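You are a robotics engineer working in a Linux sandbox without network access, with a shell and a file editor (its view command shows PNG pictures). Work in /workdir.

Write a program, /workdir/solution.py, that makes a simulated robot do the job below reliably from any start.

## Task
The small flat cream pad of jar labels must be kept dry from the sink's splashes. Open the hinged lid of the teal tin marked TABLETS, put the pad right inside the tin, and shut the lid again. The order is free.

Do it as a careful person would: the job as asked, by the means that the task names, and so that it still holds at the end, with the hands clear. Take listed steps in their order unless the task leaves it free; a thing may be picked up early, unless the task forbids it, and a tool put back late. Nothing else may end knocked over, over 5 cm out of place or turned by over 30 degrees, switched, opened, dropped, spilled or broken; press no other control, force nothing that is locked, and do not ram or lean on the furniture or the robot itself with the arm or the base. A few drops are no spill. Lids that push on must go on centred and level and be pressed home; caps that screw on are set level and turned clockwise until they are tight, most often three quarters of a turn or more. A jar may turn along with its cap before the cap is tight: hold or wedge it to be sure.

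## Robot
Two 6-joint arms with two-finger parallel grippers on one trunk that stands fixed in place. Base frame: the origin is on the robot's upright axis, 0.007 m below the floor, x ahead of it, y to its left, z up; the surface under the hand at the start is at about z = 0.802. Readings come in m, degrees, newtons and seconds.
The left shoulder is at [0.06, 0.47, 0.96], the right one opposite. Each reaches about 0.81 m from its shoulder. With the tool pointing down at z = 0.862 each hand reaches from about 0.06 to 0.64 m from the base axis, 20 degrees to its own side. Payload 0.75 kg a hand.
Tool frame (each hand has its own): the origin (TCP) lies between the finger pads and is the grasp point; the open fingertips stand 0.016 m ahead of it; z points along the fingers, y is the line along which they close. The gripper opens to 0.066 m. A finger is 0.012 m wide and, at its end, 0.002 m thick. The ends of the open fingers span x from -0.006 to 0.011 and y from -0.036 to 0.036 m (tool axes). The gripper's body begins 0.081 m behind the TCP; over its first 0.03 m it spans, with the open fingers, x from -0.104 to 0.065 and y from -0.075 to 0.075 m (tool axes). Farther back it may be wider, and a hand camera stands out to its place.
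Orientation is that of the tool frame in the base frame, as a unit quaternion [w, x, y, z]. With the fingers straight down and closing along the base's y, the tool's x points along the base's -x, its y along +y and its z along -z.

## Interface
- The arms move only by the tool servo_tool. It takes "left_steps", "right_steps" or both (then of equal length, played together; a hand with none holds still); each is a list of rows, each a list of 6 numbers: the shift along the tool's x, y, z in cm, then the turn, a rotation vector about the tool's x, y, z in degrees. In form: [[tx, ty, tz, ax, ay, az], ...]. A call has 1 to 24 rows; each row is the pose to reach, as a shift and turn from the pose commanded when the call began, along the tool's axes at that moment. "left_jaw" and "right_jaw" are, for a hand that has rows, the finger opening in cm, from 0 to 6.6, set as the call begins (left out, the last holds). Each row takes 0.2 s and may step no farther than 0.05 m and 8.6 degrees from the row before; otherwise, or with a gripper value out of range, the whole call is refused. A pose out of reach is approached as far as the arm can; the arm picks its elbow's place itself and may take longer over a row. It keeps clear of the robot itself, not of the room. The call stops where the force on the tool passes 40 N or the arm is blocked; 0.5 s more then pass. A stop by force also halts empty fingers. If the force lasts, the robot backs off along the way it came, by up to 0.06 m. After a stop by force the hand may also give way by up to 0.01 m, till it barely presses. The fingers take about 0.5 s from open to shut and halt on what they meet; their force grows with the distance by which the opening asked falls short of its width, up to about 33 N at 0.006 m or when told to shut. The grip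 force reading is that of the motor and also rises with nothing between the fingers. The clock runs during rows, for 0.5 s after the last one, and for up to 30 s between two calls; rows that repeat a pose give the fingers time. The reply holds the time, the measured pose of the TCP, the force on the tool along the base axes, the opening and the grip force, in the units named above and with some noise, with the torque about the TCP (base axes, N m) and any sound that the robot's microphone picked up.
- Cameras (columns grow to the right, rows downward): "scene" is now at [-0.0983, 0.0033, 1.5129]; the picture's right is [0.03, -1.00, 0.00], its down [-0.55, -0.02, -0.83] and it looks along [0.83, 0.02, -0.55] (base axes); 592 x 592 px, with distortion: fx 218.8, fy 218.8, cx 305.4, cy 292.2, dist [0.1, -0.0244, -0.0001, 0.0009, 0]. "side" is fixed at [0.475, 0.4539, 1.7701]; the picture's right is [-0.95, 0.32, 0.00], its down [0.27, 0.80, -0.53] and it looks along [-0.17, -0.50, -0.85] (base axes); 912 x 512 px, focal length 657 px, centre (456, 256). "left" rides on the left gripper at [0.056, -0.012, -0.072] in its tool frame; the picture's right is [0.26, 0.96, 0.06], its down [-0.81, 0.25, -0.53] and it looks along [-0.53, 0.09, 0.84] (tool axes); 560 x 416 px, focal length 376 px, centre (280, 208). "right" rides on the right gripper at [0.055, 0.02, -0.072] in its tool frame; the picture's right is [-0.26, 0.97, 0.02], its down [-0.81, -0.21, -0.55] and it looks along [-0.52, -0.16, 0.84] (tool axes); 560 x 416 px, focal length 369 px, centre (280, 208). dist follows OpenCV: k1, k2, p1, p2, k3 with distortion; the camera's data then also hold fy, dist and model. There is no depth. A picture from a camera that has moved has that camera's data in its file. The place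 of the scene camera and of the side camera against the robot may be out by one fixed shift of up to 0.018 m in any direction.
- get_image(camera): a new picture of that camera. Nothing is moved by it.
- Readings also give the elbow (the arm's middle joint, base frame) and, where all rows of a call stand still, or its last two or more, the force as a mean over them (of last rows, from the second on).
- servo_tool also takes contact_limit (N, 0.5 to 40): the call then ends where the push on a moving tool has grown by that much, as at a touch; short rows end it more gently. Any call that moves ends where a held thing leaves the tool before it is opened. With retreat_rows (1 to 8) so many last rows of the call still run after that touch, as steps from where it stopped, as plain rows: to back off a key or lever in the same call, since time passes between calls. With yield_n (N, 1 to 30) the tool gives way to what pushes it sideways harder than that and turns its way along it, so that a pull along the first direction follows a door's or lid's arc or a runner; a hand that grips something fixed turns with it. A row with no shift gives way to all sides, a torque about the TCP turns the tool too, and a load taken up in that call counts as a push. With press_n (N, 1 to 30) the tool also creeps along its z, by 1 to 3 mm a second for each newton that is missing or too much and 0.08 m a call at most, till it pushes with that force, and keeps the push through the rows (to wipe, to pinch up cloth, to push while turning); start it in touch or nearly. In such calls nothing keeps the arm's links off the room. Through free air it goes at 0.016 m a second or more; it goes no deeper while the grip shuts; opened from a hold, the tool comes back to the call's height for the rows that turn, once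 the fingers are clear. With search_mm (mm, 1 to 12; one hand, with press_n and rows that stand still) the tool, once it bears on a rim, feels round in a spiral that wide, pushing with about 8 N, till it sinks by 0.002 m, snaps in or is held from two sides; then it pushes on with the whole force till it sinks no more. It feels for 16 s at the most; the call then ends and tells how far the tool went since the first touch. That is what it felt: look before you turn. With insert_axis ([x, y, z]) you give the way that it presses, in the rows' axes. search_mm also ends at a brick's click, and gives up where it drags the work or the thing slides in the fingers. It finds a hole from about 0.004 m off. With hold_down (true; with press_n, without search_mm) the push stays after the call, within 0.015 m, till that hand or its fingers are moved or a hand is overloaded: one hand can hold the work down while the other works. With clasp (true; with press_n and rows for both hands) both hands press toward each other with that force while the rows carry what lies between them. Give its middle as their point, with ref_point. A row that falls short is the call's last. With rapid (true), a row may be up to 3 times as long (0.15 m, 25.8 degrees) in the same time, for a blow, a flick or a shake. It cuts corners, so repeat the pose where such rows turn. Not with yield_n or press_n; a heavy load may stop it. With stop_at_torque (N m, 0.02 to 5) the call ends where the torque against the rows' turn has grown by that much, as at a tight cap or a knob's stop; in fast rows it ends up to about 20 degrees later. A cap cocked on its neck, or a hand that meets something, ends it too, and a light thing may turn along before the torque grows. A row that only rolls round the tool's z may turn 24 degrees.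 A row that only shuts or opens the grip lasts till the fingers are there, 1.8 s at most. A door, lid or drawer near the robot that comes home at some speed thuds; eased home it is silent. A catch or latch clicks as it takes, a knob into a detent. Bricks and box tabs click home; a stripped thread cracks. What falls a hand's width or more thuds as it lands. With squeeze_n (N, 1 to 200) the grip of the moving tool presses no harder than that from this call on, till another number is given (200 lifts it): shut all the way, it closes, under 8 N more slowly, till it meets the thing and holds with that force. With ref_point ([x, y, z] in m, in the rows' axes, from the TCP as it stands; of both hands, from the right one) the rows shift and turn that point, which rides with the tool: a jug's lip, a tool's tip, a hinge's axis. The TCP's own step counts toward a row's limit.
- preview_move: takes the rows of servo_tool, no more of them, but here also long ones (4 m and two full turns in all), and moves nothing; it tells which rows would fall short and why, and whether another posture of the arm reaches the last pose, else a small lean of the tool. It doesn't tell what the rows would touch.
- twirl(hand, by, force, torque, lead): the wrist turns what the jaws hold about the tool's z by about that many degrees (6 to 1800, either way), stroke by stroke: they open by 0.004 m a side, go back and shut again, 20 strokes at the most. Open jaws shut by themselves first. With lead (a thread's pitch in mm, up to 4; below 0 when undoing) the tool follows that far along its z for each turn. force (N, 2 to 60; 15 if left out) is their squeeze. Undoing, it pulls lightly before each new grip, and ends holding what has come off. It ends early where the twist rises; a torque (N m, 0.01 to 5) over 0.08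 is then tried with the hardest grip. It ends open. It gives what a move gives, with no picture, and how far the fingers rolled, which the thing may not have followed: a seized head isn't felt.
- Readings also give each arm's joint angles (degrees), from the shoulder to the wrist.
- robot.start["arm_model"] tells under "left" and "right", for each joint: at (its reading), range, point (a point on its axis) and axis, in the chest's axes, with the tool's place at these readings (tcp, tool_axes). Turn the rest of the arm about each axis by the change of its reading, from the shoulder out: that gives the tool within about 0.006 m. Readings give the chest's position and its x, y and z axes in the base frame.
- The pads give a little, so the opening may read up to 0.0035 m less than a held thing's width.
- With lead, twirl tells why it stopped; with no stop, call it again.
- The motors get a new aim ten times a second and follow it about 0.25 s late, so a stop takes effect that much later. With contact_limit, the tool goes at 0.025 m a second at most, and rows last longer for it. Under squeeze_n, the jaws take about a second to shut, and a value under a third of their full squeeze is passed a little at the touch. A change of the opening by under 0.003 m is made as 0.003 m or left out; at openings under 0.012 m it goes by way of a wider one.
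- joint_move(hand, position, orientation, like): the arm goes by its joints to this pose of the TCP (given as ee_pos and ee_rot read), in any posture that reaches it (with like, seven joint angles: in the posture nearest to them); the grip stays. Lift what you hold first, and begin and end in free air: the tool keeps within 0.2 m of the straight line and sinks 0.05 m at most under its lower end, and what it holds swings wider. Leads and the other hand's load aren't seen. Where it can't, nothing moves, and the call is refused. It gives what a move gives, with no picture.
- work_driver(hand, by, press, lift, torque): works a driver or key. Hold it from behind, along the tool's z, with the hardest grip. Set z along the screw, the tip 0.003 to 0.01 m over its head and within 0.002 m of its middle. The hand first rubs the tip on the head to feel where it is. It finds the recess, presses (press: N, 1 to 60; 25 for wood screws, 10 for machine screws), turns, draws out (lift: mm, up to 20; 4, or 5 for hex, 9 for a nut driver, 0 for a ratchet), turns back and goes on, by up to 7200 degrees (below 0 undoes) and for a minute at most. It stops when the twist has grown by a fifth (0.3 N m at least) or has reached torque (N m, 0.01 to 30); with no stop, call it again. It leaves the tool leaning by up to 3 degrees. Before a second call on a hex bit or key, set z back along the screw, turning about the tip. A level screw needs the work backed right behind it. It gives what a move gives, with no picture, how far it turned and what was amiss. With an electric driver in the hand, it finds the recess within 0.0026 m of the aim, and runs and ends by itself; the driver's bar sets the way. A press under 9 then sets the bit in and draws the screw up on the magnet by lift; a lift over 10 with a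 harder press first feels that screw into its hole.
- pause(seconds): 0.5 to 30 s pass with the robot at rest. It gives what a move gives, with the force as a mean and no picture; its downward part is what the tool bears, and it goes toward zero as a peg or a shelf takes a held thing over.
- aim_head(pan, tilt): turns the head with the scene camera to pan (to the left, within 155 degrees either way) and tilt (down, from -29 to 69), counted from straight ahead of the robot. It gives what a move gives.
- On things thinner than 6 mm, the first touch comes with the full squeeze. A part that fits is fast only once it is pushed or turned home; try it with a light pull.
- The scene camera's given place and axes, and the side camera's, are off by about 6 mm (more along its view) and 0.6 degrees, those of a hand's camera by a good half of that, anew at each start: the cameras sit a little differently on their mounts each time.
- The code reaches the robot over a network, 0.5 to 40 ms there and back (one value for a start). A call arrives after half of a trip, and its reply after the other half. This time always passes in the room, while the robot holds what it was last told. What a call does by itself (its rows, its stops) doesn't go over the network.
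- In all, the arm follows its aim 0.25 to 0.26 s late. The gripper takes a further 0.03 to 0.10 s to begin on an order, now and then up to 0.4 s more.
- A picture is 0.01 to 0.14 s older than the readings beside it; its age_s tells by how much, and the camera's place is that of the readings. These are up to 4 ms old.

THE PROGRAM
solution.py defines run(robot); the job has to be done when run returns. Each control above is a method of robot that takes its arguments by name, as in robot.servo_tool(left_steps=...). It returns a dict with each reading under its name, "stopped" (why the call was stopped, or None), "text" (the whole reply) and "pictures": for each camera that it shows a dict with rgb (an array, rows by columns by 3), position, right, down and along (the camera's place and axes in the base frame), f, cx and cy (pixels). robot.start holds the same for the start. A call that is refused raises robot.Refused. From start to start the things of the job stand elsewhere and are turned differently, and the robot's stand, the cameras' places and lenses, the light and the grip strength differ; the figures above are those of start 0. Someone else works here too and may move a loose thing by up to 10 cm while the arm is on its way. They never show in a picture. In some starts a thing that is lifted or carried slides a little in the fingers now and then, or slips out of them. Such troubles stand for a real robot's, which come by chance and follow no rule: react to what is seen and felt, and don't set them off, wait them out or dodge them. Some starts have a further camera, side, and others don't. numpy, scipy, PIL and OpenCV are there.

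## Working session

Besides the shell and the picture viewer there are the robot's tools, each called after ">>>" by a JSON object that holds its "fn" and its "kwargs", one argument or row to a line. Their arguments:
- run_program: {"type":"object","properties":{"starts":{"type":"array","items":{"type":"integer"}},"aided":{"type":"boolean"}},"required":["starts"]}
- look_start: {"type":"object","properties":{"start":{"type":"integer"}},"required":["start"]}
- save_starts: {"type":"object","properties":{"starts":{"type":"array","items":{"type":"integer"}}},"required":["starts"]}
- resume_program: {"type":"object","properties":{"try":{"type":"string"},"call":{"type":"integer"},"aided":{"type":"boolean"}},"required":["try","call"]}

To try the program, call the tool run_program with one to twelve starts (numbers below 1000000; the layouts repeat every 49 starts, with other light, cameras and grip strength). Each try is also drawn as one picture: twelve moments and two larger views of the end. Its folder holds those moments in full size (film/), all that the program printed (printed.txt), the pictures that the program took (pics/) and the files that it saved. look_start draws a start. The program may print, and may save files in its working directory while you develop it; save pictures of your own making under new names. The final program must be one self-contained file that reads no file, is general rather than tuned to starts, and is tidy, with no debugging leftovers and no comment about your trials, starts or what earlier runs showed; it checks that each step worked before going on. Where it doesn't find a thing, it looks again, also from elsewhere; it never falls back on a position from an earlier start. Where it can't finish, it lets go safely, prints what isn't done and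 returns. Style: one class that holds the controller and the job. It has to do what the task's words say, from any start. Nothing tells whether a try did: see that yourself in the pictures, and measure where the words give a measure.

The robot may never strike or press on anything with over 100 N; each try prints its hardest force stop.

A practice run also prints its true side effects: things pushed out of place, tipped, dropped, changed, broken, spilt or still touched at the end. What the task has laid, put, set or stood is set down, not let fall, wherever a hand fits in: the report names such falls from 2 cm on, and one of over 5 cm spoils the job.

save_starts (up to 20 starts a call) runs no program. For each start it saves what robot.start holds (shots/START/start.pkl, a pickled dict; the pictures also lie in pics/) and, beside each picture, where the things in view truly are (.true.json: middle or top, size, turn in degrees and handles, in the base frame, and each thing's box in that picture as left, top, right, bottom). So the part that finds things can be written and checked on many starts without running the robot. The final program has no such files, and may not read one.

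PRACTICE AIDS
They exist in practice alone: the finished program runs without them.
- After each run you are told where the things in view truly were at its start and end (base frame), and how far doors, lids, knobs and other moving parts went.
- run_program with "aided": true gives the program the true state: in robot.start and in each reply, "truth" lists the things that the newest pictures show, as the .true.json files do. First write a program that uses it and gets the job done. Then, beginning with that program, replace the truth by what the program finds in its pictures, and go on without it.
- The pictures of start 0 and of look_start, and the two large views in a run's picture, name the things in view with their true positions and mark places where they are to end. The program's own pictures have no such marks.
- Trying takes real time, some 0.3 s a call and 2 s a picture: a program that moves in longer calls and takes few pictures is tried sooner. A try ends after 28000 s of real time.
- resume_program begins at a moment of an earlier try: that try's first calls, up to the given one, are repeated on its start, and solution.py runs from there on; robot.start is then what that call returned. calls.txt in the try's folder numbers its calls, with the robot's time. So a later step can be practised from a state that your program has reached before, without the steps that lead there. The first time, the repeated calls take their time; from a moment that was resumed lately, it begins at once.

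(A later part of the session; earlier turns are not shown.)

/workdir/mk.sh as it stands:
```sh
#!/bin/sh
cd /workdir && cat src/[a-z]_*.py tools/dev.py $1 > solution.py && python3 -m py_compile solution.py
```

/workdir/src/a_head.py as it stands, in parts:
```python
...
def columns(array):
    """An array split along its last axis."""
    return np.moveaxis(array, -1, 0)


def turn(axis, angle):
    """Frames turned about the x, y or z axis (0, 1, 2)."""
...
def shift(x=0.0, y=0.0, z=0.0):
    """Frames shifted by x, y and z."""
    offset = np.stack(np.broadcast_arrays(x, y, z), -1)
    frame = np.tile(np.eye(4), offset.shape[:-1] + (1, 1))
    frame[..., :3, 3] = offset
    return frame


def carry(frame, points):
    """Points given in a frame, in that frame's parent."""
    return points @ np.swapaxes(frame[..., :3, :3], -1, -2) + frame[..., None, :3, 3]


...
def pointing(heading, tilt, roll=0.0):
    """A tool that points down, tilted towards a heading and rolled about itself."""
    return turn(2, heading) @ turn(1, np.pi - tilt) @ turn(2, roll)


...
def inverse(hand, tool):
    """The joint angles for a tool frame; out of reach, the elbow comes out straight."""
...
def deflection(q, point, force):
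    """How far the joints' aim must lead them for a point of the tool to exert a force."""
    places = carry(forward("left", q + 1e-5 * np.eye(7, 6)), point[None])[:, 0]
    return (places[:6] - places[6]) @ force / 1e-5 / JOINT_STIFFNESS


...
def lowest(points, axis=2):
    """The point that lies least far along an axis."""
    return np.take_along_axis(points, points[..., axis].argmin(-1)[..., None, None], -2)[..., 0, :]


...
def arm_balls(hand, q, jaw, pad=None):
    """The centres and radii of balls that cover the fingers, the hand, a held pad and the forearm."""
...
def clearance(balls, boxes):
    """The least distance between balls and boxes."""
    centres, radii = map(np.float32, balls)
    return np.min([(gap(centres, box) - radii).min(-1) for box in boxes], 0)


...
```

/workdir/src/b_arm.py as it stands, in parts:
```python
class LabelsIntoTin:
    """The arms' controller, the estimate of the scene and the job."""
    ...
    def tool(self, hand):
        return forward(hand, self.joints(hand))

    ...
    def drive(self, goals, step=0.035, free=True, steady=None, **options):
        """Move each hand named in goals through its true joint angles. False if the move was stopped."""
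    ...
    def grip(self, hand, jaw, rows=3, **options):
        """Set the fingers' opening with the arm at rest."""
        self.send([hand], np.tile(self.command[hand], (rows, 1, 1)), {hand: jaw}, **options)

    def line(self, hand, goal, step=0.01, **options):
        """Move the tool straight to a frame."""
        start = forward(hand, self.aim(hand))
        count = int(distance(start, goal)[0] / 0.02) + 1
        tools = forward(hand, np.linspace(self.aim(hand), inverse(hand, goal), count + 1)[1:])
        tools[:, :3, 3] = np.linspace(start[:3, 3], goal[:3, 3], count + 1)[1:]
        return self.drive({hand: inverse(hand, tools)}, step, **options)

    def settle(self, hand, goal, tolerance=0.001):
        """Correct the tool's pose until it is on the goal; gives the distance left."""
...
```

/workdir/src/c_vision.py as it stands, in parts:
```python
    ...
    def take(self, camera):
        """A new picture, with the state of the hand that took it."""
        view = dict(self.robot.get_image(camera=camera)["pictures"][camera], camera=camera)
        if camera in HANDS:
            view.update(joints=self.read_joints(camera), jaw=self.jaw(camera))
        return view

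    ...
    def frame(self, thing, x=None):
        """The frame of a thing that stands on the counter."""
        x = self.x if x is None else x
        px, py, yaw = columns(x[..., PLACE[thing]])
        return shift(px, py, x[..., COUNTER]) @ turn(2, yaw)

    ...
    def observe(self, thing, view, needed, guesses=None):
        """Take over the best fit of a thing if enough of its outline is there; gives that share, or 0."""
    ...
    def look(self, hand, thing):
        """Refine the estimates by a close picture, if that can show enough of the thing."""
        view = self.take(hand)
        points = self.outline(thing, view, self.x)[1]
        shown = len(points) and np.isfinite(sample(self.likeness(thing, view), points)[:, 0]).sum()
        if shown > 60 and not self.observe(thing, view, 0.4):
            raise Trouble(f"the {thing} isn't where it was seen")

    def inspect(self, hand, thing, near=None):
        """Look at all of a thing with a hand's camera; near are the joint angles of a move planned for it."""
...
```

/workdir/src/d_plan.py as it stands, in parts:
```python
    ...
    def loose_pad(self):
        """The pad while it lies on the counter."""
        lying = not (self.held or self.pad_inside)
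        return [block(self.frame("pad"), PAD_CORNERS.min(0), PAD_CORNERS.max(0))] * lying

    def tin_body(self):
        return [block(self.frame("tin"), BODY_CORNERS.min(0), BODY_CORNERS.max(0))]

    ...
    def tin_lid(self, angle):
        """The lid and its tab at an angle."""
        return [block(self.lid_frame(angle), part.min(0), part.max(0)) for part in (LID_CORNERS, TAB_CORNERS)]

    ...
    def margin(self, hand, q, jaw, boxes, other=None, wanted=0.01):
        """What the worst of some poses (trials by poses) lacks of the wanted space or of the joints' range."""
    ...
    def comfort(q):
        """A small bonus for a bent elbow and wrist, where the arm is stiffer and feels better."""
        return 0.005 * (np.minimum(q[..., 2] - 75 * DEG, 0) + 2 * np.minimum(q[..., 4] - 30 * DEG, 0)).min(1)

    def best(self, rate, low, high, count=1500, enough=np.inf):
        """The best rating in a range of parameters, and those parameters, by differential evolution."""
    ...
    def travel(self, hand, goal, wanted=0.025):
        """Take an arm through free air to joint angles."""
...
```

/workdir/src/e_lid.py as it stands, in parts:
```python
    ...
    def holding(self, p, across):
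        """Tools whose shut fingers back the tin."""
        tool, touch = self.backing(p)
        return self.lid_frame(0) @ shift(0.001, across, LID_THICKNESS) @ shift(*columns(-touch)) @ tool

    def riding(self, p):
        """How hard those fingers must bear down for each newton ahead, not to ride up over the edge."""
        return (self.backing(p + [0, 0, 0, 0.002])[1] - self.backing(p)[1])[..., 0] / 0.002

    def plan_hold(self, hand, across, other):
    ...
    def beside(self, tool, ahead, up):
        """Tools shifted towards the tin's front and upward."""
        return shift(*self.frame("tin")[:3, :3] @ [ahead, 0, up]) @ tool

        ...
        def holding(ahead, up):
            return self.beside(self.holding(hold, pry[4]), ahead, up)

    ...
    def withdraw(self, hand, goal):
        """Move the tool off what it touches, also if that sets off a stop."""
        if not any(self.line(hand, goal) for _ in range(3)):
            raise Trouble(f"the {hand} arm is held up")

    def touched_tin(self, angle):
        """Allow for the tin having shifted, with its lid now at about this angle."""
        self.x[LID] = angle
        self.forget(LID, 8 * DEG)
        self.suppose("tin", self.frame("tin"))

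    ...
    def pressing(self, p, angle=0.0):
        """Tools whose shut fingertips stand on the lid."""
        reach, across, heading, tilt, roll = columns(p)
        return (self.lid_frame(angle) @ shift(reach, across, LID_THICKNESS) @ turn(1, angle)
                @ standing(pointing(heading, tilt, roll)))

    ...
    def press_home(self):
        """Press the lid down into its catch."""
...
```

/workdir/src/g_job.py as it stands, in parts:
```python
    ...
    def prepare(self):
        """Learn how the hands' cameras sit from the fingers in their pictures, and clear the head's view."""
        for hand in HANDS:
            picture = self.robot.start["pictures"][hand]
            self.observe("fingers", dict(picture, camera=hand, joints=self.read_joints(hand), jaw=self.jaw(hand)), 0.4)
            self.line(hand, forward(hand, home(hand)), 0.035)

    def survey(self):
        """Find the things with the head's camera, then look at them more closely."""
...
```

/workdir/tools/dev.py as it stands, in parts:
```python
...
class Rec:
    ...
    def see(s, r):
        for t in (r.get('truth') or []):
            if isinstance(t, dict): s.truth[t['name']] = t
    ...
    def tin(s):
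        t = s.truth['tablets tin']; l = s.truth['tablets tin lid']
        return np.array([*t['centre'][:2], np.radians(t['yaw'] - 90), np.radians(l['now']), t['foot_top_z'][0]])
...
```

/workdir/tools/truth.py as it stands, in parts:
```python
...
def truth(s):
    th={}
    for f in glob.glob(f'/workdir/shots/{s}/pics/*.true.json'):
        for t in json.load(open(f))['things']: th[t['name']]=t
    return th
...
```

View /workdir/v/a.png

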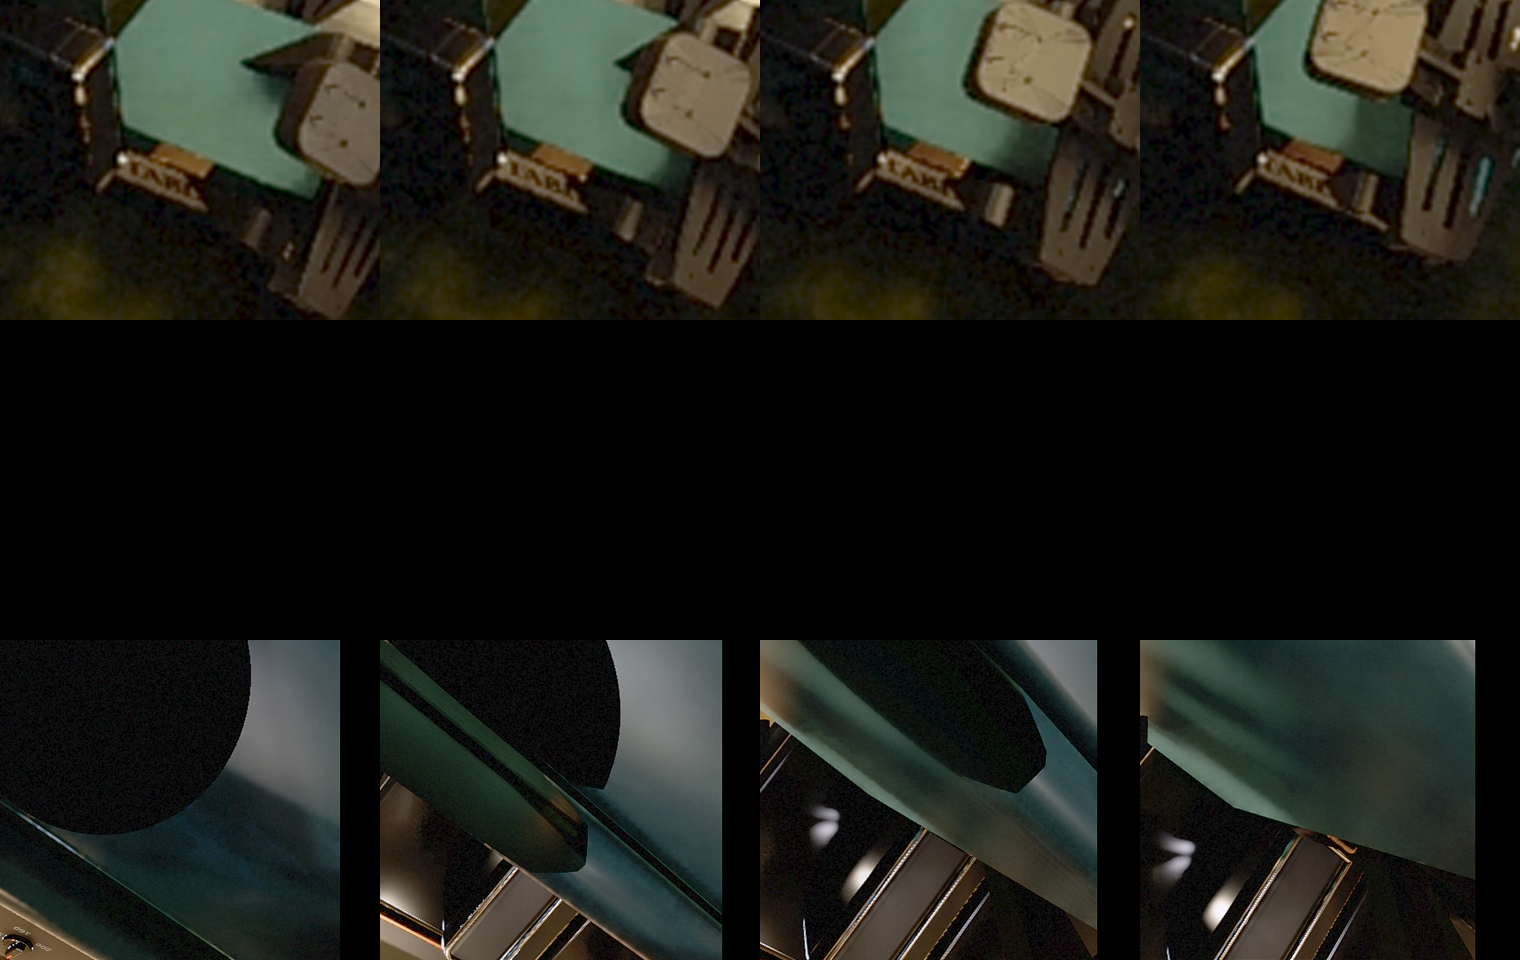

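```bash
cd /workdir && cat > e.py <<'E'
def work(job):
    job.prepare(); job.survey(); rec=job.robot; hand,holder='left','right'
    job.inspect(holder,'tin'); job.inspect(hand,'tin')
    for dx,dz,H in ((0,.2,16),(0,.2,8),(0,.4,16),(0,.55,16),(.3,.15,16),(-.3,.15,16),(.5,.15,16),(-.5,.15,16),(.7,.25,16),(-.7,.25,16),(.4,.4,16),(-.4,.4,16),(0,.9,16)):
        pose=lambda p,x,z=0: job.frame('tin')@shift(TIN_DEPTH/2+x,p[...,4],.040+z)@job.lever(p,0)[0]
        def D(P):
            d=-job.lever(P,0)[0][...,0,:3]; d[...,1]*=np.sign(P[...,0]); return d
        def rate(P):
            q=inverse(hand,np.stack([pose(P,.003),pose(P,.003,-.004),pose(P,.02,.01)],1))
            return job.margin(hand,q,JAW_OPEN,job.tin_lid(0)+job.loose_pad(),wanted=.004)+job.comfort(q)+np.minimum(clearance(arm_balls(hand,q[:,0],JAW_OPEN),job.tin_body())-.0025,0)+np.minimum(clearance((carry(pose(P,0),HAND_BALLS[:,:3]),HAND_BALLS[:,3]),job.tin())-.015,0)-.02*np.linalg.norm(D(P)-[dx,np.sqrt(1-dx*dx-dz*dz),dz],axis=-1)
        sc,p=job.best(rate,[-1,-1.7,0,-3.1,-.045,0],[1,1.7,1.5,3.1,.045,0],4000)
        print(D(p).round(2),H,'sc %.0f'%(1e3*sc),end=' ')
        if sc<-.012: print(); continue
        hold=job.plan_hold(holder,p[4],inverse(hand,pose(p,0)))[1]; holding=lambda a,u: job.beside(job.holding(hold,p[4]),a,u)
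        try:
            job.travel(holder,inverse(holder,holding(-.015,.035))); job.travel(hand,inverse(hand,pose(p,.02,.03)))
        except Trouble as e: print(e); continue
        job.look(hand,'tin'); job.look(holder,'tin')
        job.settle(hand,pose(p,.004),.0015); job.grip(holder,0); job.settle(holder,holding(-.012,0),.002); job.line(holder,holding(-.001,0),.005,free=False)
        tip,front=np.array([0,-np.sign(p[0])*JAW_OPEN/2,FINGERTIP]),job.frame('tin')[:3,0]; brace=inverse(holder,holding(0,0)); counter=front-job.riding(hold)*UP
        for force,down in ((H,0),(H,4),(H,8),(H,12),(H,16),(0,0)):
            if force and down and (job.tool(hand)-T0)[2,3]<-.004: continue
            lever=inverse(hand,pose(p,0))
            ok=job.drive({hand:[lever+deflection(lever,tip,-force*front-down*UP)],holder:[brace+deflection(brace,FINGERTIP*UP,force*counter)]},.006,free=False,steady=holder)
            if not down: T0=job.tool(hand)
            f=job.reading['left_force']; g=job.reading['right_force']
            if force: print('[%.1f F%.0f/%.0f z%.0f]'%(1e3*(job.tool(hand)-T0)[2,3],front@f,front@g,f[2]),end='' if ok else 'STOP')
        print()
        job.withdraw(holder,holding(-.012,.004)); job.withdraw(hand,pose(p,.02,.03)); job.withdraw(holder,holding(-.015,.035)); job.grip(holder,JAW_OPEN); job.touched_tin(0)
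        job.inspect(hand,'tin')
LabelsIntoTin.work=work
LabelsIntoTin.look=lambda job,h,t: job.observe(t,job.take(h),.45)
E
./mk.sh e.py
```

```text
(no output)
```

>>> {"fn": "run_program", "kwargs": {
  "starts": [13],
  "aided": true
}}

```text
start 13: the program ran to its end; ended at 441 s after 276 calls; force stops 0; side effects: none; picture: runs/037_start13/film.png
truly, at the start (base frame, m): tablets tin lid middle [0.416, -0.039, 0.96], turned to -0.0 degrees (shut 0.0, open 100.0); pad of jar labels middle [0.415, 0.239, 0.91], turned 21.0 degrees; tablets tin middle [0.416, -0.04, 0.932], turned 172.0 degrees; right fryer dial middle [0.632, 0.032, 1.154], turned to 0.0 degrees (shut 0.0, open 240.0); left fryer dial middle [0.647, 0.206, 1.154], turned to 0.0 degrees (shut 0.0, open 240.0); washing-up bowl middle [0.495, -0.717, 0.871], turned -95.0 degrees
truly, at the end (base frame, m): tablets tin lid middle [0.433, -0.042, 0.96], turned to -0.0 degrees (shut 0.0, open 100.0); pad of jar labels middle [0.415, 0.239, 0.91], turned 21.0 degrees; tablets tin middle [0.432, -0.043, 0.932], turned 166.0 degrees; right fryer dial middle [0.632, 0.032, 1.154], turned to 0.0 degrees (shut 0.0, open 240.0); right fryer drawer middle [0.674, 0.028, 0.984], slid to 0.0 (shut 0.0, open 0.2); left fryer dial middle [0.647, 0.206, 1.154], turned to 0.0 degrees (shut 0.0, open 240.0); left fryer drawer middle [0.689, 0.203, 0.984], slid to 0.0 (shut 0.0, open 0.2); air fryer middle [0.774, 0.108, 1.059], turned -95.0 degrees
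truly, parts that move: tablets tin lid turns from 0 (shut) to 100 (open) degrees: -0 at the start, -0 to -0 on the way, -0 at the end; right fryer dial turns from 0 (shut) to 240 (open) degrees: 0 at the start, 0 to 0 on the way, 0 at the end; left fryer dial turns from 0 (shut) to 240 (open) degrees: 0 at the start, 0 to 0 on the way, 0 at the end; right fryer drawer slides from 0 (shut) to 200 (open) mm: 0 at the start, 0 to 0 on the way, 0 at the end; left fryer drawer slides from 0 (shut) to 200 (open) mm: 0 at the start, 0 to 0 on the way, 0 at the end
[-0.08  0.93  0.37] 16 sc -4 [0.0 F34/-22 z-4][-3.8 F16/-20 z5][-7.9 F9/-20 z10]
[-0.08  0.93  0.37] 8 sc -4 [0.0 F19/-17 z-1][-2.6 F7/-17 z7][-7.8 F6/-14 z7]
[-0.    0.92  0.4 ] 16 sc -0 [0.0 F35/-24 z-2][0.0 F18/-24 z8][-0.6 F15/-25 z13][-4.2 F20/-23 z8]
[0.   0.84 0.55] 16 sc -0 [0.0 F28/-15 z0][-0.2 F16/-15 z8][-6.1 F17/-15 z9]
[0.32 0.93 0.16] 16 sc -1 [0.0 F23/-23 z3][-0.1 F12/-22 z10][-5.1 F11/-22 z10]
[-0.33  0.93  0.16] 16 sc -1 [0.0 F33/-20 z2][0.1 F16/-21 z12][-5.0 F12/-21 z11]
[0.5  0.85 0.15] 16 sc -0 [0.0 F35/-22 z2][-0.8 F19/-21 z7][-1.5 F18/-22 z10][-8.9 F12/-19 z12]
[-0.5   0.85  0.15] 16 sc -0 [0.0 F34/-22 z1][-0.1 F17/-23 z9][-3.8 F11/-22 z12][-13.4 F13/-20 z11]
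[0.7  0.67 0.25] 16 sc -0 [0.0 F33/-13 z2][-0.5 F19/-12 z9][-4.2 F12/-11 z12]
[-0.7   0.67  0.25] 16 sc -0 [0.0 F32/-20 z1][-0.5 F22/-18 z5][-0.7 F16/-18 z11][-7.7 F12/-18 z11]
[0.4  0.82 0.4 ] 16 sc -0 [0.0 F32/-22 z-1][-0.2 F11/-23 z13][-7.0 F14/-22 z11]
[-0.4   0.82  0.4 ] 16 sc -0 [0.0 F33/-19 z-4][-0.1 F23/-21 z4][-0.1 F15/-21 z13][-6.4 F16/-21 z10]
[-0.    0.44  0.9 ] 16 sc -0 [0.0 F23/-16 z1][-5.2 F16/-16 z6]
```

```bash
cd /workdir && cat > e.py <<'E'
def st(job,h,T):
    rec=job.robot; rec.see(rec.r.get_image(camera='scene')); t=rec.truth['tablets tin']; F=job.frame('tin')[:3,:3].T
    d=F@(job.tool(h)-T)[:3,3]*1000; f=F@job.reading[h+'_force']; g=F@job.reading[OTHER[h]+'_force']
    return '[%.0f,%.0f F%.0f,%.0f/%.0f t%s L%s]'%(d[0],d[2],f[0],f[2],g[2],t['tilt'],abs(rec.truth['tablets tin lid']['now']))
def opener(job,p,h,x0,tw=0):
    flip,side,yaw=columns(p); flare=np.where(flip>0,19.7,15.7)*DEG
    flare=np.where(pointing(np.pi,.5,np.pi*(flip>0))[...,2,0]>0,19.7,15.7)*DEG
    tool=pointing(np.pi,flare+np.arctan2(.004,h),np.pi*(flip>0))
    c=lowest(carry(tool,FINGER[0]*[1,0,1]),0)
    return job.frame('tin')@shift(.064,0,.0535)@turn(2,yaw)@turn(0,side)@turn(1,tw)@shift(x0-.009,0,-h)@shift(*columns(-c))@tool
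def work(job):
    job.prepare(); job.survey(); rec=job.robot; hand,holder='left','right'
    for h,x0,tw,pull,P in ((.010,.002,0,10,28),(.028,0,4,0,20),(.028,0,4,8,28)):
        def rate(p):
            T=opener(job,p,h,x0); q=inverse(hand,np.stack([T,job.beside(T,.012,.02)],1))
            return job.margin(hand,q,.05,[],wanted=.006)+job.comfort(q)-.02*(p[:,1:]**2).sum(1)
        sc,p=job.best(rate,[-1,-.4,-.1],[1,.4,.1],500); pose=lambda x=0,z=0,tw=0: job.beside(opener(job,p,h,x0,tw*DEG),x,z)
        def rate(b):
            q=inverse(holder,shift(z=np.array([0,.03]))@job.pressing(b)[:,None])
            return job.margin(holder,q,0,[],inverse(hand,pose()))+2*job.comfort(q)-.003*b[:,3]**2
        s2,b=job.best(rate,[.007,0,-np.pi,0,-np.pi],[.007,0,np.pi,1.1,np.pi],800); print(h,tw,pull,P,round(1e3*sc),round(1e3*s2),p.round(2))
        job.inspect(holder,'tin',inverse(holder,job.pressing(b))); job.travel(holder,inverse(holder,shift(z=.03)@job.pressing(b))); job.look(holder,'tin')
        job.inspect(hand,'tin',inverse(hand,pose())); job.grip(hand,.05); job.travel(hand,inverse(hand,pose(.012,.04))); job.look(hand,'tin')
        job.line(hand,pose(.006)); job.look(hand,'tin'); job.settle(hand,pose(.003),.0015)
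        job.grip(holder,0); job.settle(holder,shift(z=.006)@job.pressing(b),.0015); qb=inverse(holder,job.pressing(b))
        job.drive({holder:[qb+deflection(qb,FINGERTIP*UP,-P*UP)]},.004,free=False)
        job.line(hand,pose(-.001),.004,free=False); job.grip(hand,0,4); print('  w%.1f'%(1e3*job.jaw(hand)),st(job,hand,pose()),end='')
        front=job.frame('tin')[:3,0]
        for lift in (0,4,8,12,16,20):
            q=inverse(hand,pose(0,0,tw))
            ok=job.drive({hand:[q+deflection(q,(FINGERTIP-h)*UP,pull*front+lift*UP)]},.004,free=False)
            print(st(job,hand,pose(0,0,tw)),end='' if ok else 'STOP')
            if rec.tin()[3]>2.4*DEG or rec.truth['tablets tin']['tilt']>3 or not ok: break
        print(); job.take(hand)
        job.line(hand,pose(0,.003),.004); job.grip(hand,.05); job.withdraw(holder,shift(z=.04)@job.pressing(b)); job.withdraw(hand,pose(.012,.04)); job.grip(holder,JAW_OPEN); job.grip(hand,JAW_OPEN); job.touched_tin(0)
        job.inspect(hand,'tin')
        if rec.tin()[3]>DEG: job.press_home()
LabelsIntoTin.work=work
LabelsIntoTin.look=lambda job,h,t: job.observe(t,job.take(h),.45)
E
./mk.sh e.py
```

```text
(no output)
```

>>> {"fn": "run_program", "kwargs": {
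  "starts": [10,9],
  "aided": true
}}

```text
start 10: the program ran to its end; ended at 159 s after 133 calls; force stops 3, the hardest at 40 N; side effects: none; picture: runs/038_start10/film.png
truly, at the start (base frame, m): tablets tin lid middle [0.49, -0.015, 0.959], turned to -0.0 degrees (shut 0.0, open 100.0); pad of jar labels middle [0.391, 0.134, 0.908], turned 28.0 degrees; tablets tin middle [0.49, -0.016, 0.93], turned -176.0 degrees; left fryer dial middle [0.597, 0.242, 1.153], turned to 0.0 degrees (shut 0.0, open 240.0); right fryer dial middle [0.596, 0.067, 1.153], turned to 0.0 degrees (shut 0.0, open 240.0)
truly, at the end (base frame, m): tablets tin lid middle [0.497, -0.039, 0.959], turned to -0.0 degrees (shut 0.0, open 100.0); pad of jar labels middle [0.391, 0.134, 0.908], turned 28.0 degrees; tablets tin middle [0.497, -0.04, 0.93], turned -172.0 degrees; right fryer dial middle [0.602, 0.063, 1.153], turned to 0.0 degrees (shut 0.0, open 240.0); right fryer drawer middle [0.645, 0.064, 0.982], slid to 0.0 (shut 0.0, open 0.2); left fryer dial middle [0.6, 0.238, 1.153], turned to 0.0 degrees (shut 0.0, open 240.0); left fryer drawer middle [0.642, 0.239, 0.982], slid to 0.0 (shut 0.0, open 0.2); air fryer middle [0.737, 0.152, 1.058], turned -89.0 degrees
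truly, parts that move: tablets tin lid turns from 0 (shut) to 100 (open) degrees: -0 at the start, -0 to 0.1 on the way, -0 at the end; left fryer dial turns from 0 (shut) to 240 (open) degrees: 0 at the start, 0 to 0 on the way, 0 at the end; right fryer dial turns from 0 (shut) to 240 (open) degrees: 0 at the start, 0 to 0 on the way, 0 at the end; right fryer drawer slides from 0 (shut) to 200 (open) mm: 0 at the start, 0 to 0 on the way, 0 at the end; left fryer drawer slides from 0 (shut) to 200 (open) mm: 0 at the start, 0 to 0 on the way, 0 at the end; hot tap turns from 0 (shut) to 80 (open) degrees: 0 at the start, 0 to 0 on the way, 0 at the end
0.01 0 10 28 -22 -2 [ 1.   -0.35  0.1 ]
  w29.3 [-1,2 F13,1/34 t0 L0.0][1,2 F-26,-6/32 t0 L0.0][1,2 F-10,-11/31 t0 L0.1][1,4 F-7,-16/33 t1 L0.1][1,6 F-9,-18/34 t2 L0.1][1,8 F-12,-20/35 t3 L0.1][-0,10 F-11,-21/35 t4 L0.1]
0.028 4 0 20 -26 -2 [-0.51 -0.31  0.07]
  w29.6 [-1,19 F-3,1/-2 t0 L0.0][-4,18 F-2,15/0 t1 L0.0][-5,19 F-5,-8/0 t1 L0.0][-5,23 F5,-13/1 t3 L0.0][-5,25 F-10,-10/2 t3 L0.0][-6,27 F-2,-18/1 t5 L0.0]
0.028 4 8 28 -25 -2 [-0.96 -0.28  0.08]
  w30.0 [-1,20 F27,2/34 t0 L0.0][2,19 F-23,6/33 t0 L0.0][2,19 F-0,-11/34 t0 L0.1][2,19 F-5,-11/35 t0 L0.0][1,20 F6,-20/37 t1 L0.1][1,21 F-4,-16/36 t1 L0.0][0,22 F-19,-14/36 t1 L0.0]

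start 9: the program ran to its end; ended at 157 s after 137 calls; force stops 3, the hardest at 43 N; side effects: none; picture: runs/038_start9/film.png
truly, at the start (base frame, m): tablets tin lid middle [0.473, -0.034, 0.963], turned to -0.0 degrees (shut 0.0, open 100.0); pad of jar labels middle [0.453, 0.09, 0.913], turned -21.0 degrees; tablets tin middle [0.473, -0.035, 0.935], turned -170.0 degrees; left fryer dial middle [0.578, 0.233, 1.157], turned to 0.0 degrees (shut 0.0, open 240.0); left fryer drawer middle [0.62, 0.236, 0.987], slid to 0.0 (shut 0.0, open 0.2)
truly, at the end (base frame, m): tablets tin lid middle [0.49, -0.059, 0.963], turned to -0.0 degrees (shut 0.0, open 100.0); pad of jar labels middle [0.453, 0.09, 0.913], turned -21.0 degrees; tablets tin middle [0.49, -0.06, 0.935], turned -174.0 degrees; right fryer dial middle [0.59, 0.058, 1.157], turned to 0.0 degrees (shut 0.0, open 240.0); right fryer drawer middle [0.632, 0.061, 0.987], slid to 0.0 (shut 0.0, open 0.2); left fryer dial middle [0.578, 0.233, 1.157], turned to 0.0 degrees (shut 0.0, open 240.0); left fryer drawer middle [0.62, 0.235, 0.987], slid to 0.0 (shut 0.0, open 0.2); air fryer middle [0.719, 0.155, 1.062], turned -86.0 degrees; mug middle [0.757, -0.195, 1.451], turned -86.0 degrees
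truly, parts that move: tablets tin lid turns from 0 (shut) to 100 (open) degrees: -0 at the start, -0 to 0.1 on the way, -0 at the end; left fryer dial turns from 0 (shut) to 240 (open) degrees: 0 at the start, 0 to 0 on the way, 0 at the end; left fryer drawer slides from 0 (shut) to 200 (open) mm: 0 at the start, 0 to 0 on the way, 0 at the end; right fryer dial turns from 0 (shut) to 240 (open) degrees: 0 at the start, 0 to 0 on the way, 0 at the end; right fryer drawer slides from 0 (shut) to 200 (open) mm: 0 at the start, 0 to 0 on the way, 0 at the end
0.01 0 10 28 -2 -2 [ 0.56 -0.24  0.1 ]
  w29.0 [0,-0 F12,1/30 t0 L0.0][2,-1 F-24,-6/29 t0 L0.0][1,-1 F-11,-12/29 t0 L0.1][2,0 F-11,-14/31 t1 L0.1][1,1 F-13,-16/31 t1 L0.1][1,3 F-11,-20/31 t2 L0.1][0,5 F-13,-20/31 t3 L0.1]
0.028 4 0 20 -10 -2 [ 0.28 -0.4   0.1 ]
  w0.0 [-6,29 F14,13/27 t0 L0.0][0,17 F-12,1/29 t0 L0.0][-1,19 F-1,-8/28 t0 L0.0][-2,25 F-2,-8/28 t0 L0.0][-3,35 F-6,-6/28 t0 L0.0][-4,44 F-4,-8/27 t0 L0.0][-4,51 F-3,-6/27 t0 L0.0]
0.028 4 8 28 -23 -2 [ 0.89 -0.33  0.1 ]
  w30.2 [2,29 F-5,2/-0 t1 L0.0][-2,29 F-1,20/-1 t2 L0.0][-2,29 F1,-2/1 t2 L0.0][-2,30 F-14,-1/1 t2 L0.0][-2,31 F-2,-12/-0 t3 L0.0][-1,32 F-4,-12/-0 t3 L0.0][-2,33 F4,-18/1 t4 L0.0]
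```

```bash
cd /workdir && ls && wc -l src/*.py tools/* && cat mk.sh && cat src/a_head.py
```

```text
__pycache__
e.py
mk.sh
off.sh
pics
runs
shots
solution.py
src
start0
tools
v
   282 src/a_head.py
   154 src/b_arm.py
   324 src/c_vision.py
   142 src/d_plan.py
   230 src/e_lid.py
   135 src/f_pad.py
    85 src/g_job.py
    69 tools/base.py
     8 tools/calls.py
     2 tools/cat.sh
    16 tools/data.py
    64 tools/dev.py
   230 tools/e_lid_twist.txt
   218 tools/e_lid_vhold.txt
   212 tools/e_lid_w2.txt
     3 tools/ev.sh
    25 tools/expbase.py
    10 tools/fs.py
     6 tools/lg.py
    17 tools/mont.py
    29 tools/off1.py
    37 tools/offbase.py
    13 tools/summ.py
    12 tools/summ2.py
    11 tools/tile.py
     9 tools/truth.py
    79 tools/vis.py
  2422 total
#!/bin/sh
cd /workdir && cat src/[a-z]_*.py tools/dev.py $1 > solution.py && python3 -m py_compile solution.py
"""Open the TABLETS tin, lay the pad of jar labels in it and shut the lid.

Lengths are in metres and angles in radians. Frames are 4 x 4 matrices in the
base frame; the helpers work on whole arrays of them.
"""
from contextlib import suppress

import cv2
import numpy as np
from scipy.spatial.transform import Rotation

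DEG = np.pi / 180
HANDS = ("left", "right")
SIDE = {"left": 1, "right": -1}
OTHER = {"left": "right", "right": "left"}
UP = np.array([0.0, 0.0, 1.0])

UPPER_ARM, FOREARM, HAND_LENGTH, ARM_CRANK = 0.30594, 0.3, 0.1998, 11.31 * DEG
JOINT_LOW = np.array([-100, -60, 36, -168, 15, -168]) * DEG
JOINT_HIGH = np.array([100, 78, 160, 168, 122, 168]) * DEG
JOINT_DRIFT = np.array([0.6, 0.7, 0.8, 1.2, 1.2, 1.5]) * DEG
JOINT_STIFFNESS = np.array([185, 230, 380, 42, 150, 15])
JAW_OPEN, JAW_LOOSE, FINGERTIP, SQUEEZE = 0.066, 0.062, 0.016, 12

TIN_DEPTH, TIN_WIDTH, TIN_HEIGHT, TIN_WALL = 0.110, 0.150, 0.050, 0.003
HINGE = (-0.057, 0.0, 0.051)
LID_EDGE, TAB_END, TAB_WIDTH, LID_THICKNESS = 0.113, 0.126, 0.030, 0.005
TAB_OVERHANG = HINGE[0] + TAB_END - TIN_DEPTH / 2
TWIST, PRY_FORCE, LID_OPEN = 26 * DEG, 16, 98 * DEG
TABLETS_TOP = 0.019
PAD_SIZE = np.array([0.080, 0.055, 0.006])
GRASP_RANGE = np.array([1, 1.0, 0.028])
LAYING_RANGE = np.array([0.02, 0.04, np.pi, 0.42, 0.5, 1])
# The bounds of the counter, the sink, the tap, the fryer and its handles, from between its dials.
ROOM = [((-0.6, -2, -1), (1, 1, 0)),
        ((-0.36, -2, 0), (0.3, -0.255, 0.03)),
        ((-0.04, -0.86, 0), (0.3, -0.47, 0.5)),
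        ((-0.022, -0.185, 0), (0.28, 0.185, 0.305)),
        ((-0.087, -0.101, 0.04), (0, -0.074, 0.14)),
        ((-0.087, 0.074, 0.04), (0, 0.101, 0.14))]
TRUNK = (-0.4, -0.3, 0), (0.05, 0.3, 1.7)

# Places in the vector of estimates: joint offsets, camera mounts, the counter's
# height, the tin (x, y, yaw), its lid's angle, the pad and the fryer (x, y, yaw).
OFFSETS = {"left": slice(0, 6), "right": slice(6, 12)}
MOUNT = {"left": slice(12, 18), "right": slice(18, 24), "scene": slice(24, 30)}
COUNTER, LID = 30, 31
PLACE = {"tin": slice(32, 35), "pad": slice(35, 38), "fryer": slice(38, 41)}
UNKNOWNS = 41


def columns(array):
    """An array split along its last axis."""
    return np.moveaxis(array, -1, 0)


def turn(axis, angle):
    """Frames turned about the x, y or z axis (0, 1, 2)."""
    angle = np.asarray(angle, float)
    i, j = (axis + 1) % 3, (axis + 2) % 3
    frame = np.tile(np.eye(4), angle.shape + (1, 1))
    frame[..., i, i] = frame[..., j, j] = np.cos(angle)
    frame[..., j, i], frame[..., i, j] = np.sin(angle), -np.sin(angle)
    return frame


def shift(x=0.0, y=0.0, z=0.0):
    """Frames shifted by x, y and z."""
    offset = np.stack(np.broadcast_arrays(x, y, z), -1)
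    frame = np.tile(np.eye(4), offset.shape[:-1] + (1, 1))
    frame[..., :3, 3] = offset
    return frame


def carry(frame, points):
    """Points given in a frame, in that frame's parent."""
    return points @ np.swapaxes(frame[..., :3, :3], -1, -2) + frame[..., None, :3, 3]


def distance(a, b):
    """The shift and the angle between frames."""
    trace = (a[..., :3, :3] * b[..., :3, :3]).sum((-1, -2))
    return (np.linalg.norm(a[..., :3, 3] - b[..., :3, 3], axis=-1),
            np.arccos(np.clip((trace - 1) / 2, -1, 1)))


def pointing(heading, tilt, roll=0.0):
    """A tool that points down, tilted towards a heading and rolled about itself."""
    return turn(2, heading) @ turn(1, np.pi - tilt) @ turn(2, roll)


def shoulder(hand):
    return np.array([0.06, 0.47 * SIDE[hand], 0.96])


def forearm(hand, q):
    """The frame at the wrist, with z along the forearm."""
    return (shift(*shoulder(hand)) @ turn(2, q[..., 0]) @ turn(1, q[..., 1])
            @ shift(z=UPPER_ARM) @ turn(1, q[..., 2]) @ shift(z=FOREARM))


def forward(hand, q):
    """The tool's frame at these joint angles."""
    return (forearm(hand, q) @ turn(2, q[..., 3]) @ turn(1, q[..., 4])
            @ turn(2, q[..., 5]) @ shift(z=HAND_LENGTH))


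def inverse(hand, tool):
    """The joint angles for a tool frame; out of reach, the elbow comes out straight."""
    x, y, z = columns(tool[..., :3, 3] - tool[..., :3, 2] * HAND_LENGTH - shoulder(hand))
    cosine = (x * x + y * y + z * z - UPPER_ARM ** 2 - FOREARM ** 2) / (2 * UPPER_ARM * FOREARM)
    elbow = np.arccos(np.clip(cosine, -1, 1))
    lean = (np.arctan2(np.hypot(x, y), z)
            - np.arctan2(FOREARM * np.sin(elbow), UPPER_ARM + FOREARM * np.cos(elbow)))
    waist = np.arctan2(y, x)
    m = turn(1, -lean - elbow) @ turn(2, -waist) @ tool
    return np.stack([waist, lean, elbow, np.arctan2(m[..., 1, 2], m[..., 0, 2]),
                     np.arccos(np.clip(m[..., 2, 2], -1, 1)),
                     np.arctan2(m[..., 2, 1], -m[..., 2, 0])], -1)


def home(hand):
    """Joint angles that keep an arm clear of the counter and out of the head's view of it."""
    return inverse(hand, shift(0.25, 0.45 * SIDE[hand], 1.16) @ pointing(0, 0))


def deflection(q, point, force):
    """How far the joints' aim must lead them for a point of the tool to exert a force."""
    places = carry(forward("left", q + 1e-5 * np.eye(7, 6)), point[None])[:, 0]
    return (places[:6] - places[6]) @ force / 1e-5 / JOINT_STIFFNESS


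def subdivide(path, step, angle):
    """A joint path of one or both arms with rows added, so that the tools' steps keep within the limits."""
    rows = [path[0]]
    for a, b in zip(path, path[1:]):
        fine = forward("left", np.linspace(a, b, 13))
        moved, turned = distance(fine[:-1], fine[1:])
        count = 12 * max(moved.max() / step, turned.max() / angle, np.abs(b - a).max() / 18 / angle)
        rows.extend(np.linspace(a, b, int(count) + 2)[1:])
    return np.array(rows)


def slab(x0, x1, y, levels, radius=0.0):
    """The corners of a rounded block; levels are pairs of a height and an inset."""
    angle = np.linspace(0, np.pi / 2, 4 if radius > 0.003 else 2)
    return np.array([[cx + sx * (radius - inset) * np.cos(a),
                      sy * (y - radius + (radius - inset) * np.sin(a)), z]
                     for z, inset in levels for cx, sx in ((x0 + radius, -1), (x1 - radius, 1))
                     for sy in (-1, 1) for a in (angle if radius else [0])])


BODY_CORNERS = slab(-TIN_DEPTH / 2, TIN_DEPTH / 2, TIN_WIDTH / 2,
                    [(0, 0.002), (0.002, 0), (TIN_HEIGHT, 0)], 0.007)
LID_CORNERS = slab(0.001, LID_EDGE, TIN_WIDTH / 2 + 0.001,
                   [(-0.0005, 0.0015), (0.001, 0), (0.0038, 0), (0.0053, 0.0015)], 0.002)
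TAB_CORNERS = slab(LID_EDGE - 0.001, TAB_END, TAB_WIDTH / 2,
                   [(0.001, 0.001), (0.002, 0), (0.0035, 0), (0.0045, 0.001)], 0.0015)
LABEL_CORNERS = slab(TIN_DEPTH / 2, TIN_DEPTH / 2 + 0.0007, 0.060, [(0.008, 0), (0.034, 0)])
ROD_CORNERS = slab(-0.002, 0.0015, 0.045, [(-0.0015, 0.001), (-0.0005, 0), (0.001, 0), (0.002, 0.001)], 0.001)
COUNTER_CORNERS = slab(-0.274, 0.33, 0.228, [(-0.03, 0), (0, 0)]) - [0, 0.034, 0]
FRYER_CORNERS = np.vstack([slab(-0.021, 0.28, 0.185, [(0, 0), (0.2, 0)], 0.015),
                           slab(0.019, 0.28, 0.185, [(0.292, 0), (0.305, 0.012)], 0.015)])
PAD_CORNERS = slab(-PAD_SIZE[0] / 2, PAD_SIZE[0] / 2, PAD_SIZE[1] / 2, [(0, 0), (PAD_SIZE[2], 0)])
# A finger's cross-sections at its tip, in its middle and at its root; y counts from its pad.
FINGER = np.array([[[-1.6, 0.4, 16], [-1.5, 1.0, 16], [8.4, 2.0, 16], [8.4, 0.5, 16]],
                   [[-14.5, 3.9, -20], [-12, 17, -20], [15.5, 17.8, -20], [18.5, 2.7, -20]],
                   [[-31, 6, -66], [-28, 29, -66], [28, 29, -66], [31, 6, -66]]]) / 1000
FINGER_PAD = np.linspace(*np.linspace(FINGER[:2, 0], FINGER[:2, 3], 5, axis=1), 48).reshape(-1, 3)


def fingers(jaw, sections=3):
    """The corners of both fingers in the tool's frame."""
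    corners = FINGER[:sections].reshape(-1, 3) + [0, jaw / 2, 0]
    return [corners, corners * [1, -1, 1]]


def lowest(points, axis=2):
    """The point that lies least far along an axis."""
    return np.take_along_axis(points, points[..., axis].argmin(-1)[..., None, None], -2)[..., 0, :]


def mirrored(points, side):
    """A finger's points on the tool's positive or negative side."""
    return points * np.stack(np.broadcast_arrays(1, side, 1), -1)[..., None, :]


def standing(tool):
    """Tools shifted so that the fingertips' lowest corners lie either side of the origin."""
    return shift(*columns(-lowest(carry(tool, FINGER[0] * [1, 0, 1])))) @ tool


def grid(xs, ys, zs, radius):
    """Balls (x, y, z, radius) on a grid given in millimetres."""
    return np.array([[x, y, z, radius] for x in xs for y in ys for z in zs]) / 1000


def finger_balls():
    """Points all over one finger, closer together towards its tip."""
    heights = np.array([16, 13, 10, 6, 2, -3, -9, -16, -24, -33, -43, -54, -66]) / 1000
    corners = np.array([[[np.interp(z, FINGER[::-1, 0, 2], FINGER[::-1, corner, axis])
                          for axis in range(3)] for corner in range(4)] for z in heights])
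    middles = (corners + np.roll(corners, 1, 1))[:, 1::2] / 2
    points = np.concatenate([corners, middles], 1).reshape(-1, 3)
    return np.c_[points, 0.06 * (0.006 - points[:, 2]).clip(0)]


FINGER_BALLS = finger_balls()
HAND_BALLS = np.vstack([
    grid((-17, 5, 27), (-67, -45, -22, 0, 22, 45, 67), (-89, -112), 15),
    grid((-96, -76, -56, -38), (-14, 14), (-94, -114, -134), 15),
    grid((-60, -30), (0,), (-150,), 26),
    grid((54,), (-14, 20), (-78, -96), 21),
    grid((0,), (0,), (-135, -165, -200), 44)])
FOREARM_BALLS = grid((0,), (0,), range(-40, -301, -40), 42)
PAD_BALLS = grid((-36, -18, 18, 36), (-23, 0, 23), (3,), 6)


def arm_balls(hand, q, jaw, pad=None):
    """The centres and radii of balls that cover the fingers, the hand, a held pad and the forearm."""
    finger = FINGER_BALLS + [0, jaw / 2, 0, 0]
    balls = np.vstack([finger, finger * [1, -1, 1, 1], HAND_BALLS])
    if pad is not None:
        balls = np.vstack([balls, np.c_[carry(pad, PAD_BALLS[:, :3]), PAD_BALLS[:, 3]]])
    return (np.concatenate([carry(forward(hand, q), balls[:, :3]),
                            carry(forearm(hand, q), FOREARM_BALLS[:, :3])], -2),
            np.r_[balls[:, 3], FOREARM_BALLS[:, 3]])


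def block(frame, low, high):
    """A box with these bounds in a frame, as its own frame and half its size."""
    low, high = np.array(low), np.array(high)
    return frame @ shift(*(low + high) / 2), (high - low) / 2


def box_corners(box):
    return carry(box[0], slab(-1, 1, 1, [(-1, 0), (1, 0)]) * box[1])


def gap(points, box):
    """The distance of points from a box, negative inside it."""
    into, half = np.float32(np.linalg.inv(box[0]))[..., :3, :], np.float32(box[1])
    local = into[..., :3] @ np.swapaxes(np.float32(points), -1, -2) + into[..., 3:]
    outside = np.abs(local) - half[:, None]
    return np.sqrt((np.maximum(outside, 0) ** 2).sum(-2)) + np.minimum(outside.max(-2), 0)


def clearance(balls, boxes):
    """The least distance between balls and boxes."""
    centres, radii = map(np.float32, balls)
    return np.min([(gap(centres, box) - radii).min(-1) for box in boxes], 0)


def apart(balls, others):
    """The least distance between two sets of balls, from every other one of them."""
    (a, radii), (b, other_radii) = ((np.float32(c[..., ::2, :]), r[::2]) for c, r in (balls, others))
    squares = (a ** 2).sum(-1)[..., None] + (b ** 2).sum(-1) - 2 * a @ b.T
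    return ((np.sqrt(squares.clip(0)) - np.float32(other_radii)).min(-1) - radii).min(-1)


def under_lid(points):
    """How far points in the lid's frame lie within the outline of the lid and its tab."""
    x, y = points[..., 0], np.abs(points[..., 1])
    return np.maximum(np.minimum(LID_EDGE - x, TIN_WIDTH / 2 - y), np.minimum(TAB_END - x, TAB_WIDTH / 2 - y))


def ease(q):
    """How far joint angles are within their limits."""
    return np.minimum(q - JOINT_LOW, JOINT_HIGH - q).min(-1)


def sample(image, pixels):
    """An image's values at fractional pixels; NaN outside it."""
    grid = pixels.reshape(len(pixels), -1, 2).astype(np.float32)
    values = cv2.remap(image, grid, None, cv2.INTER_LINEAR, borderValue=(np.nan,) * 4)
    return values.reshape(pixels.shape[:-1] + image.shape[2:])


class Trouble(Exception):
    """A step didn't work."""
```

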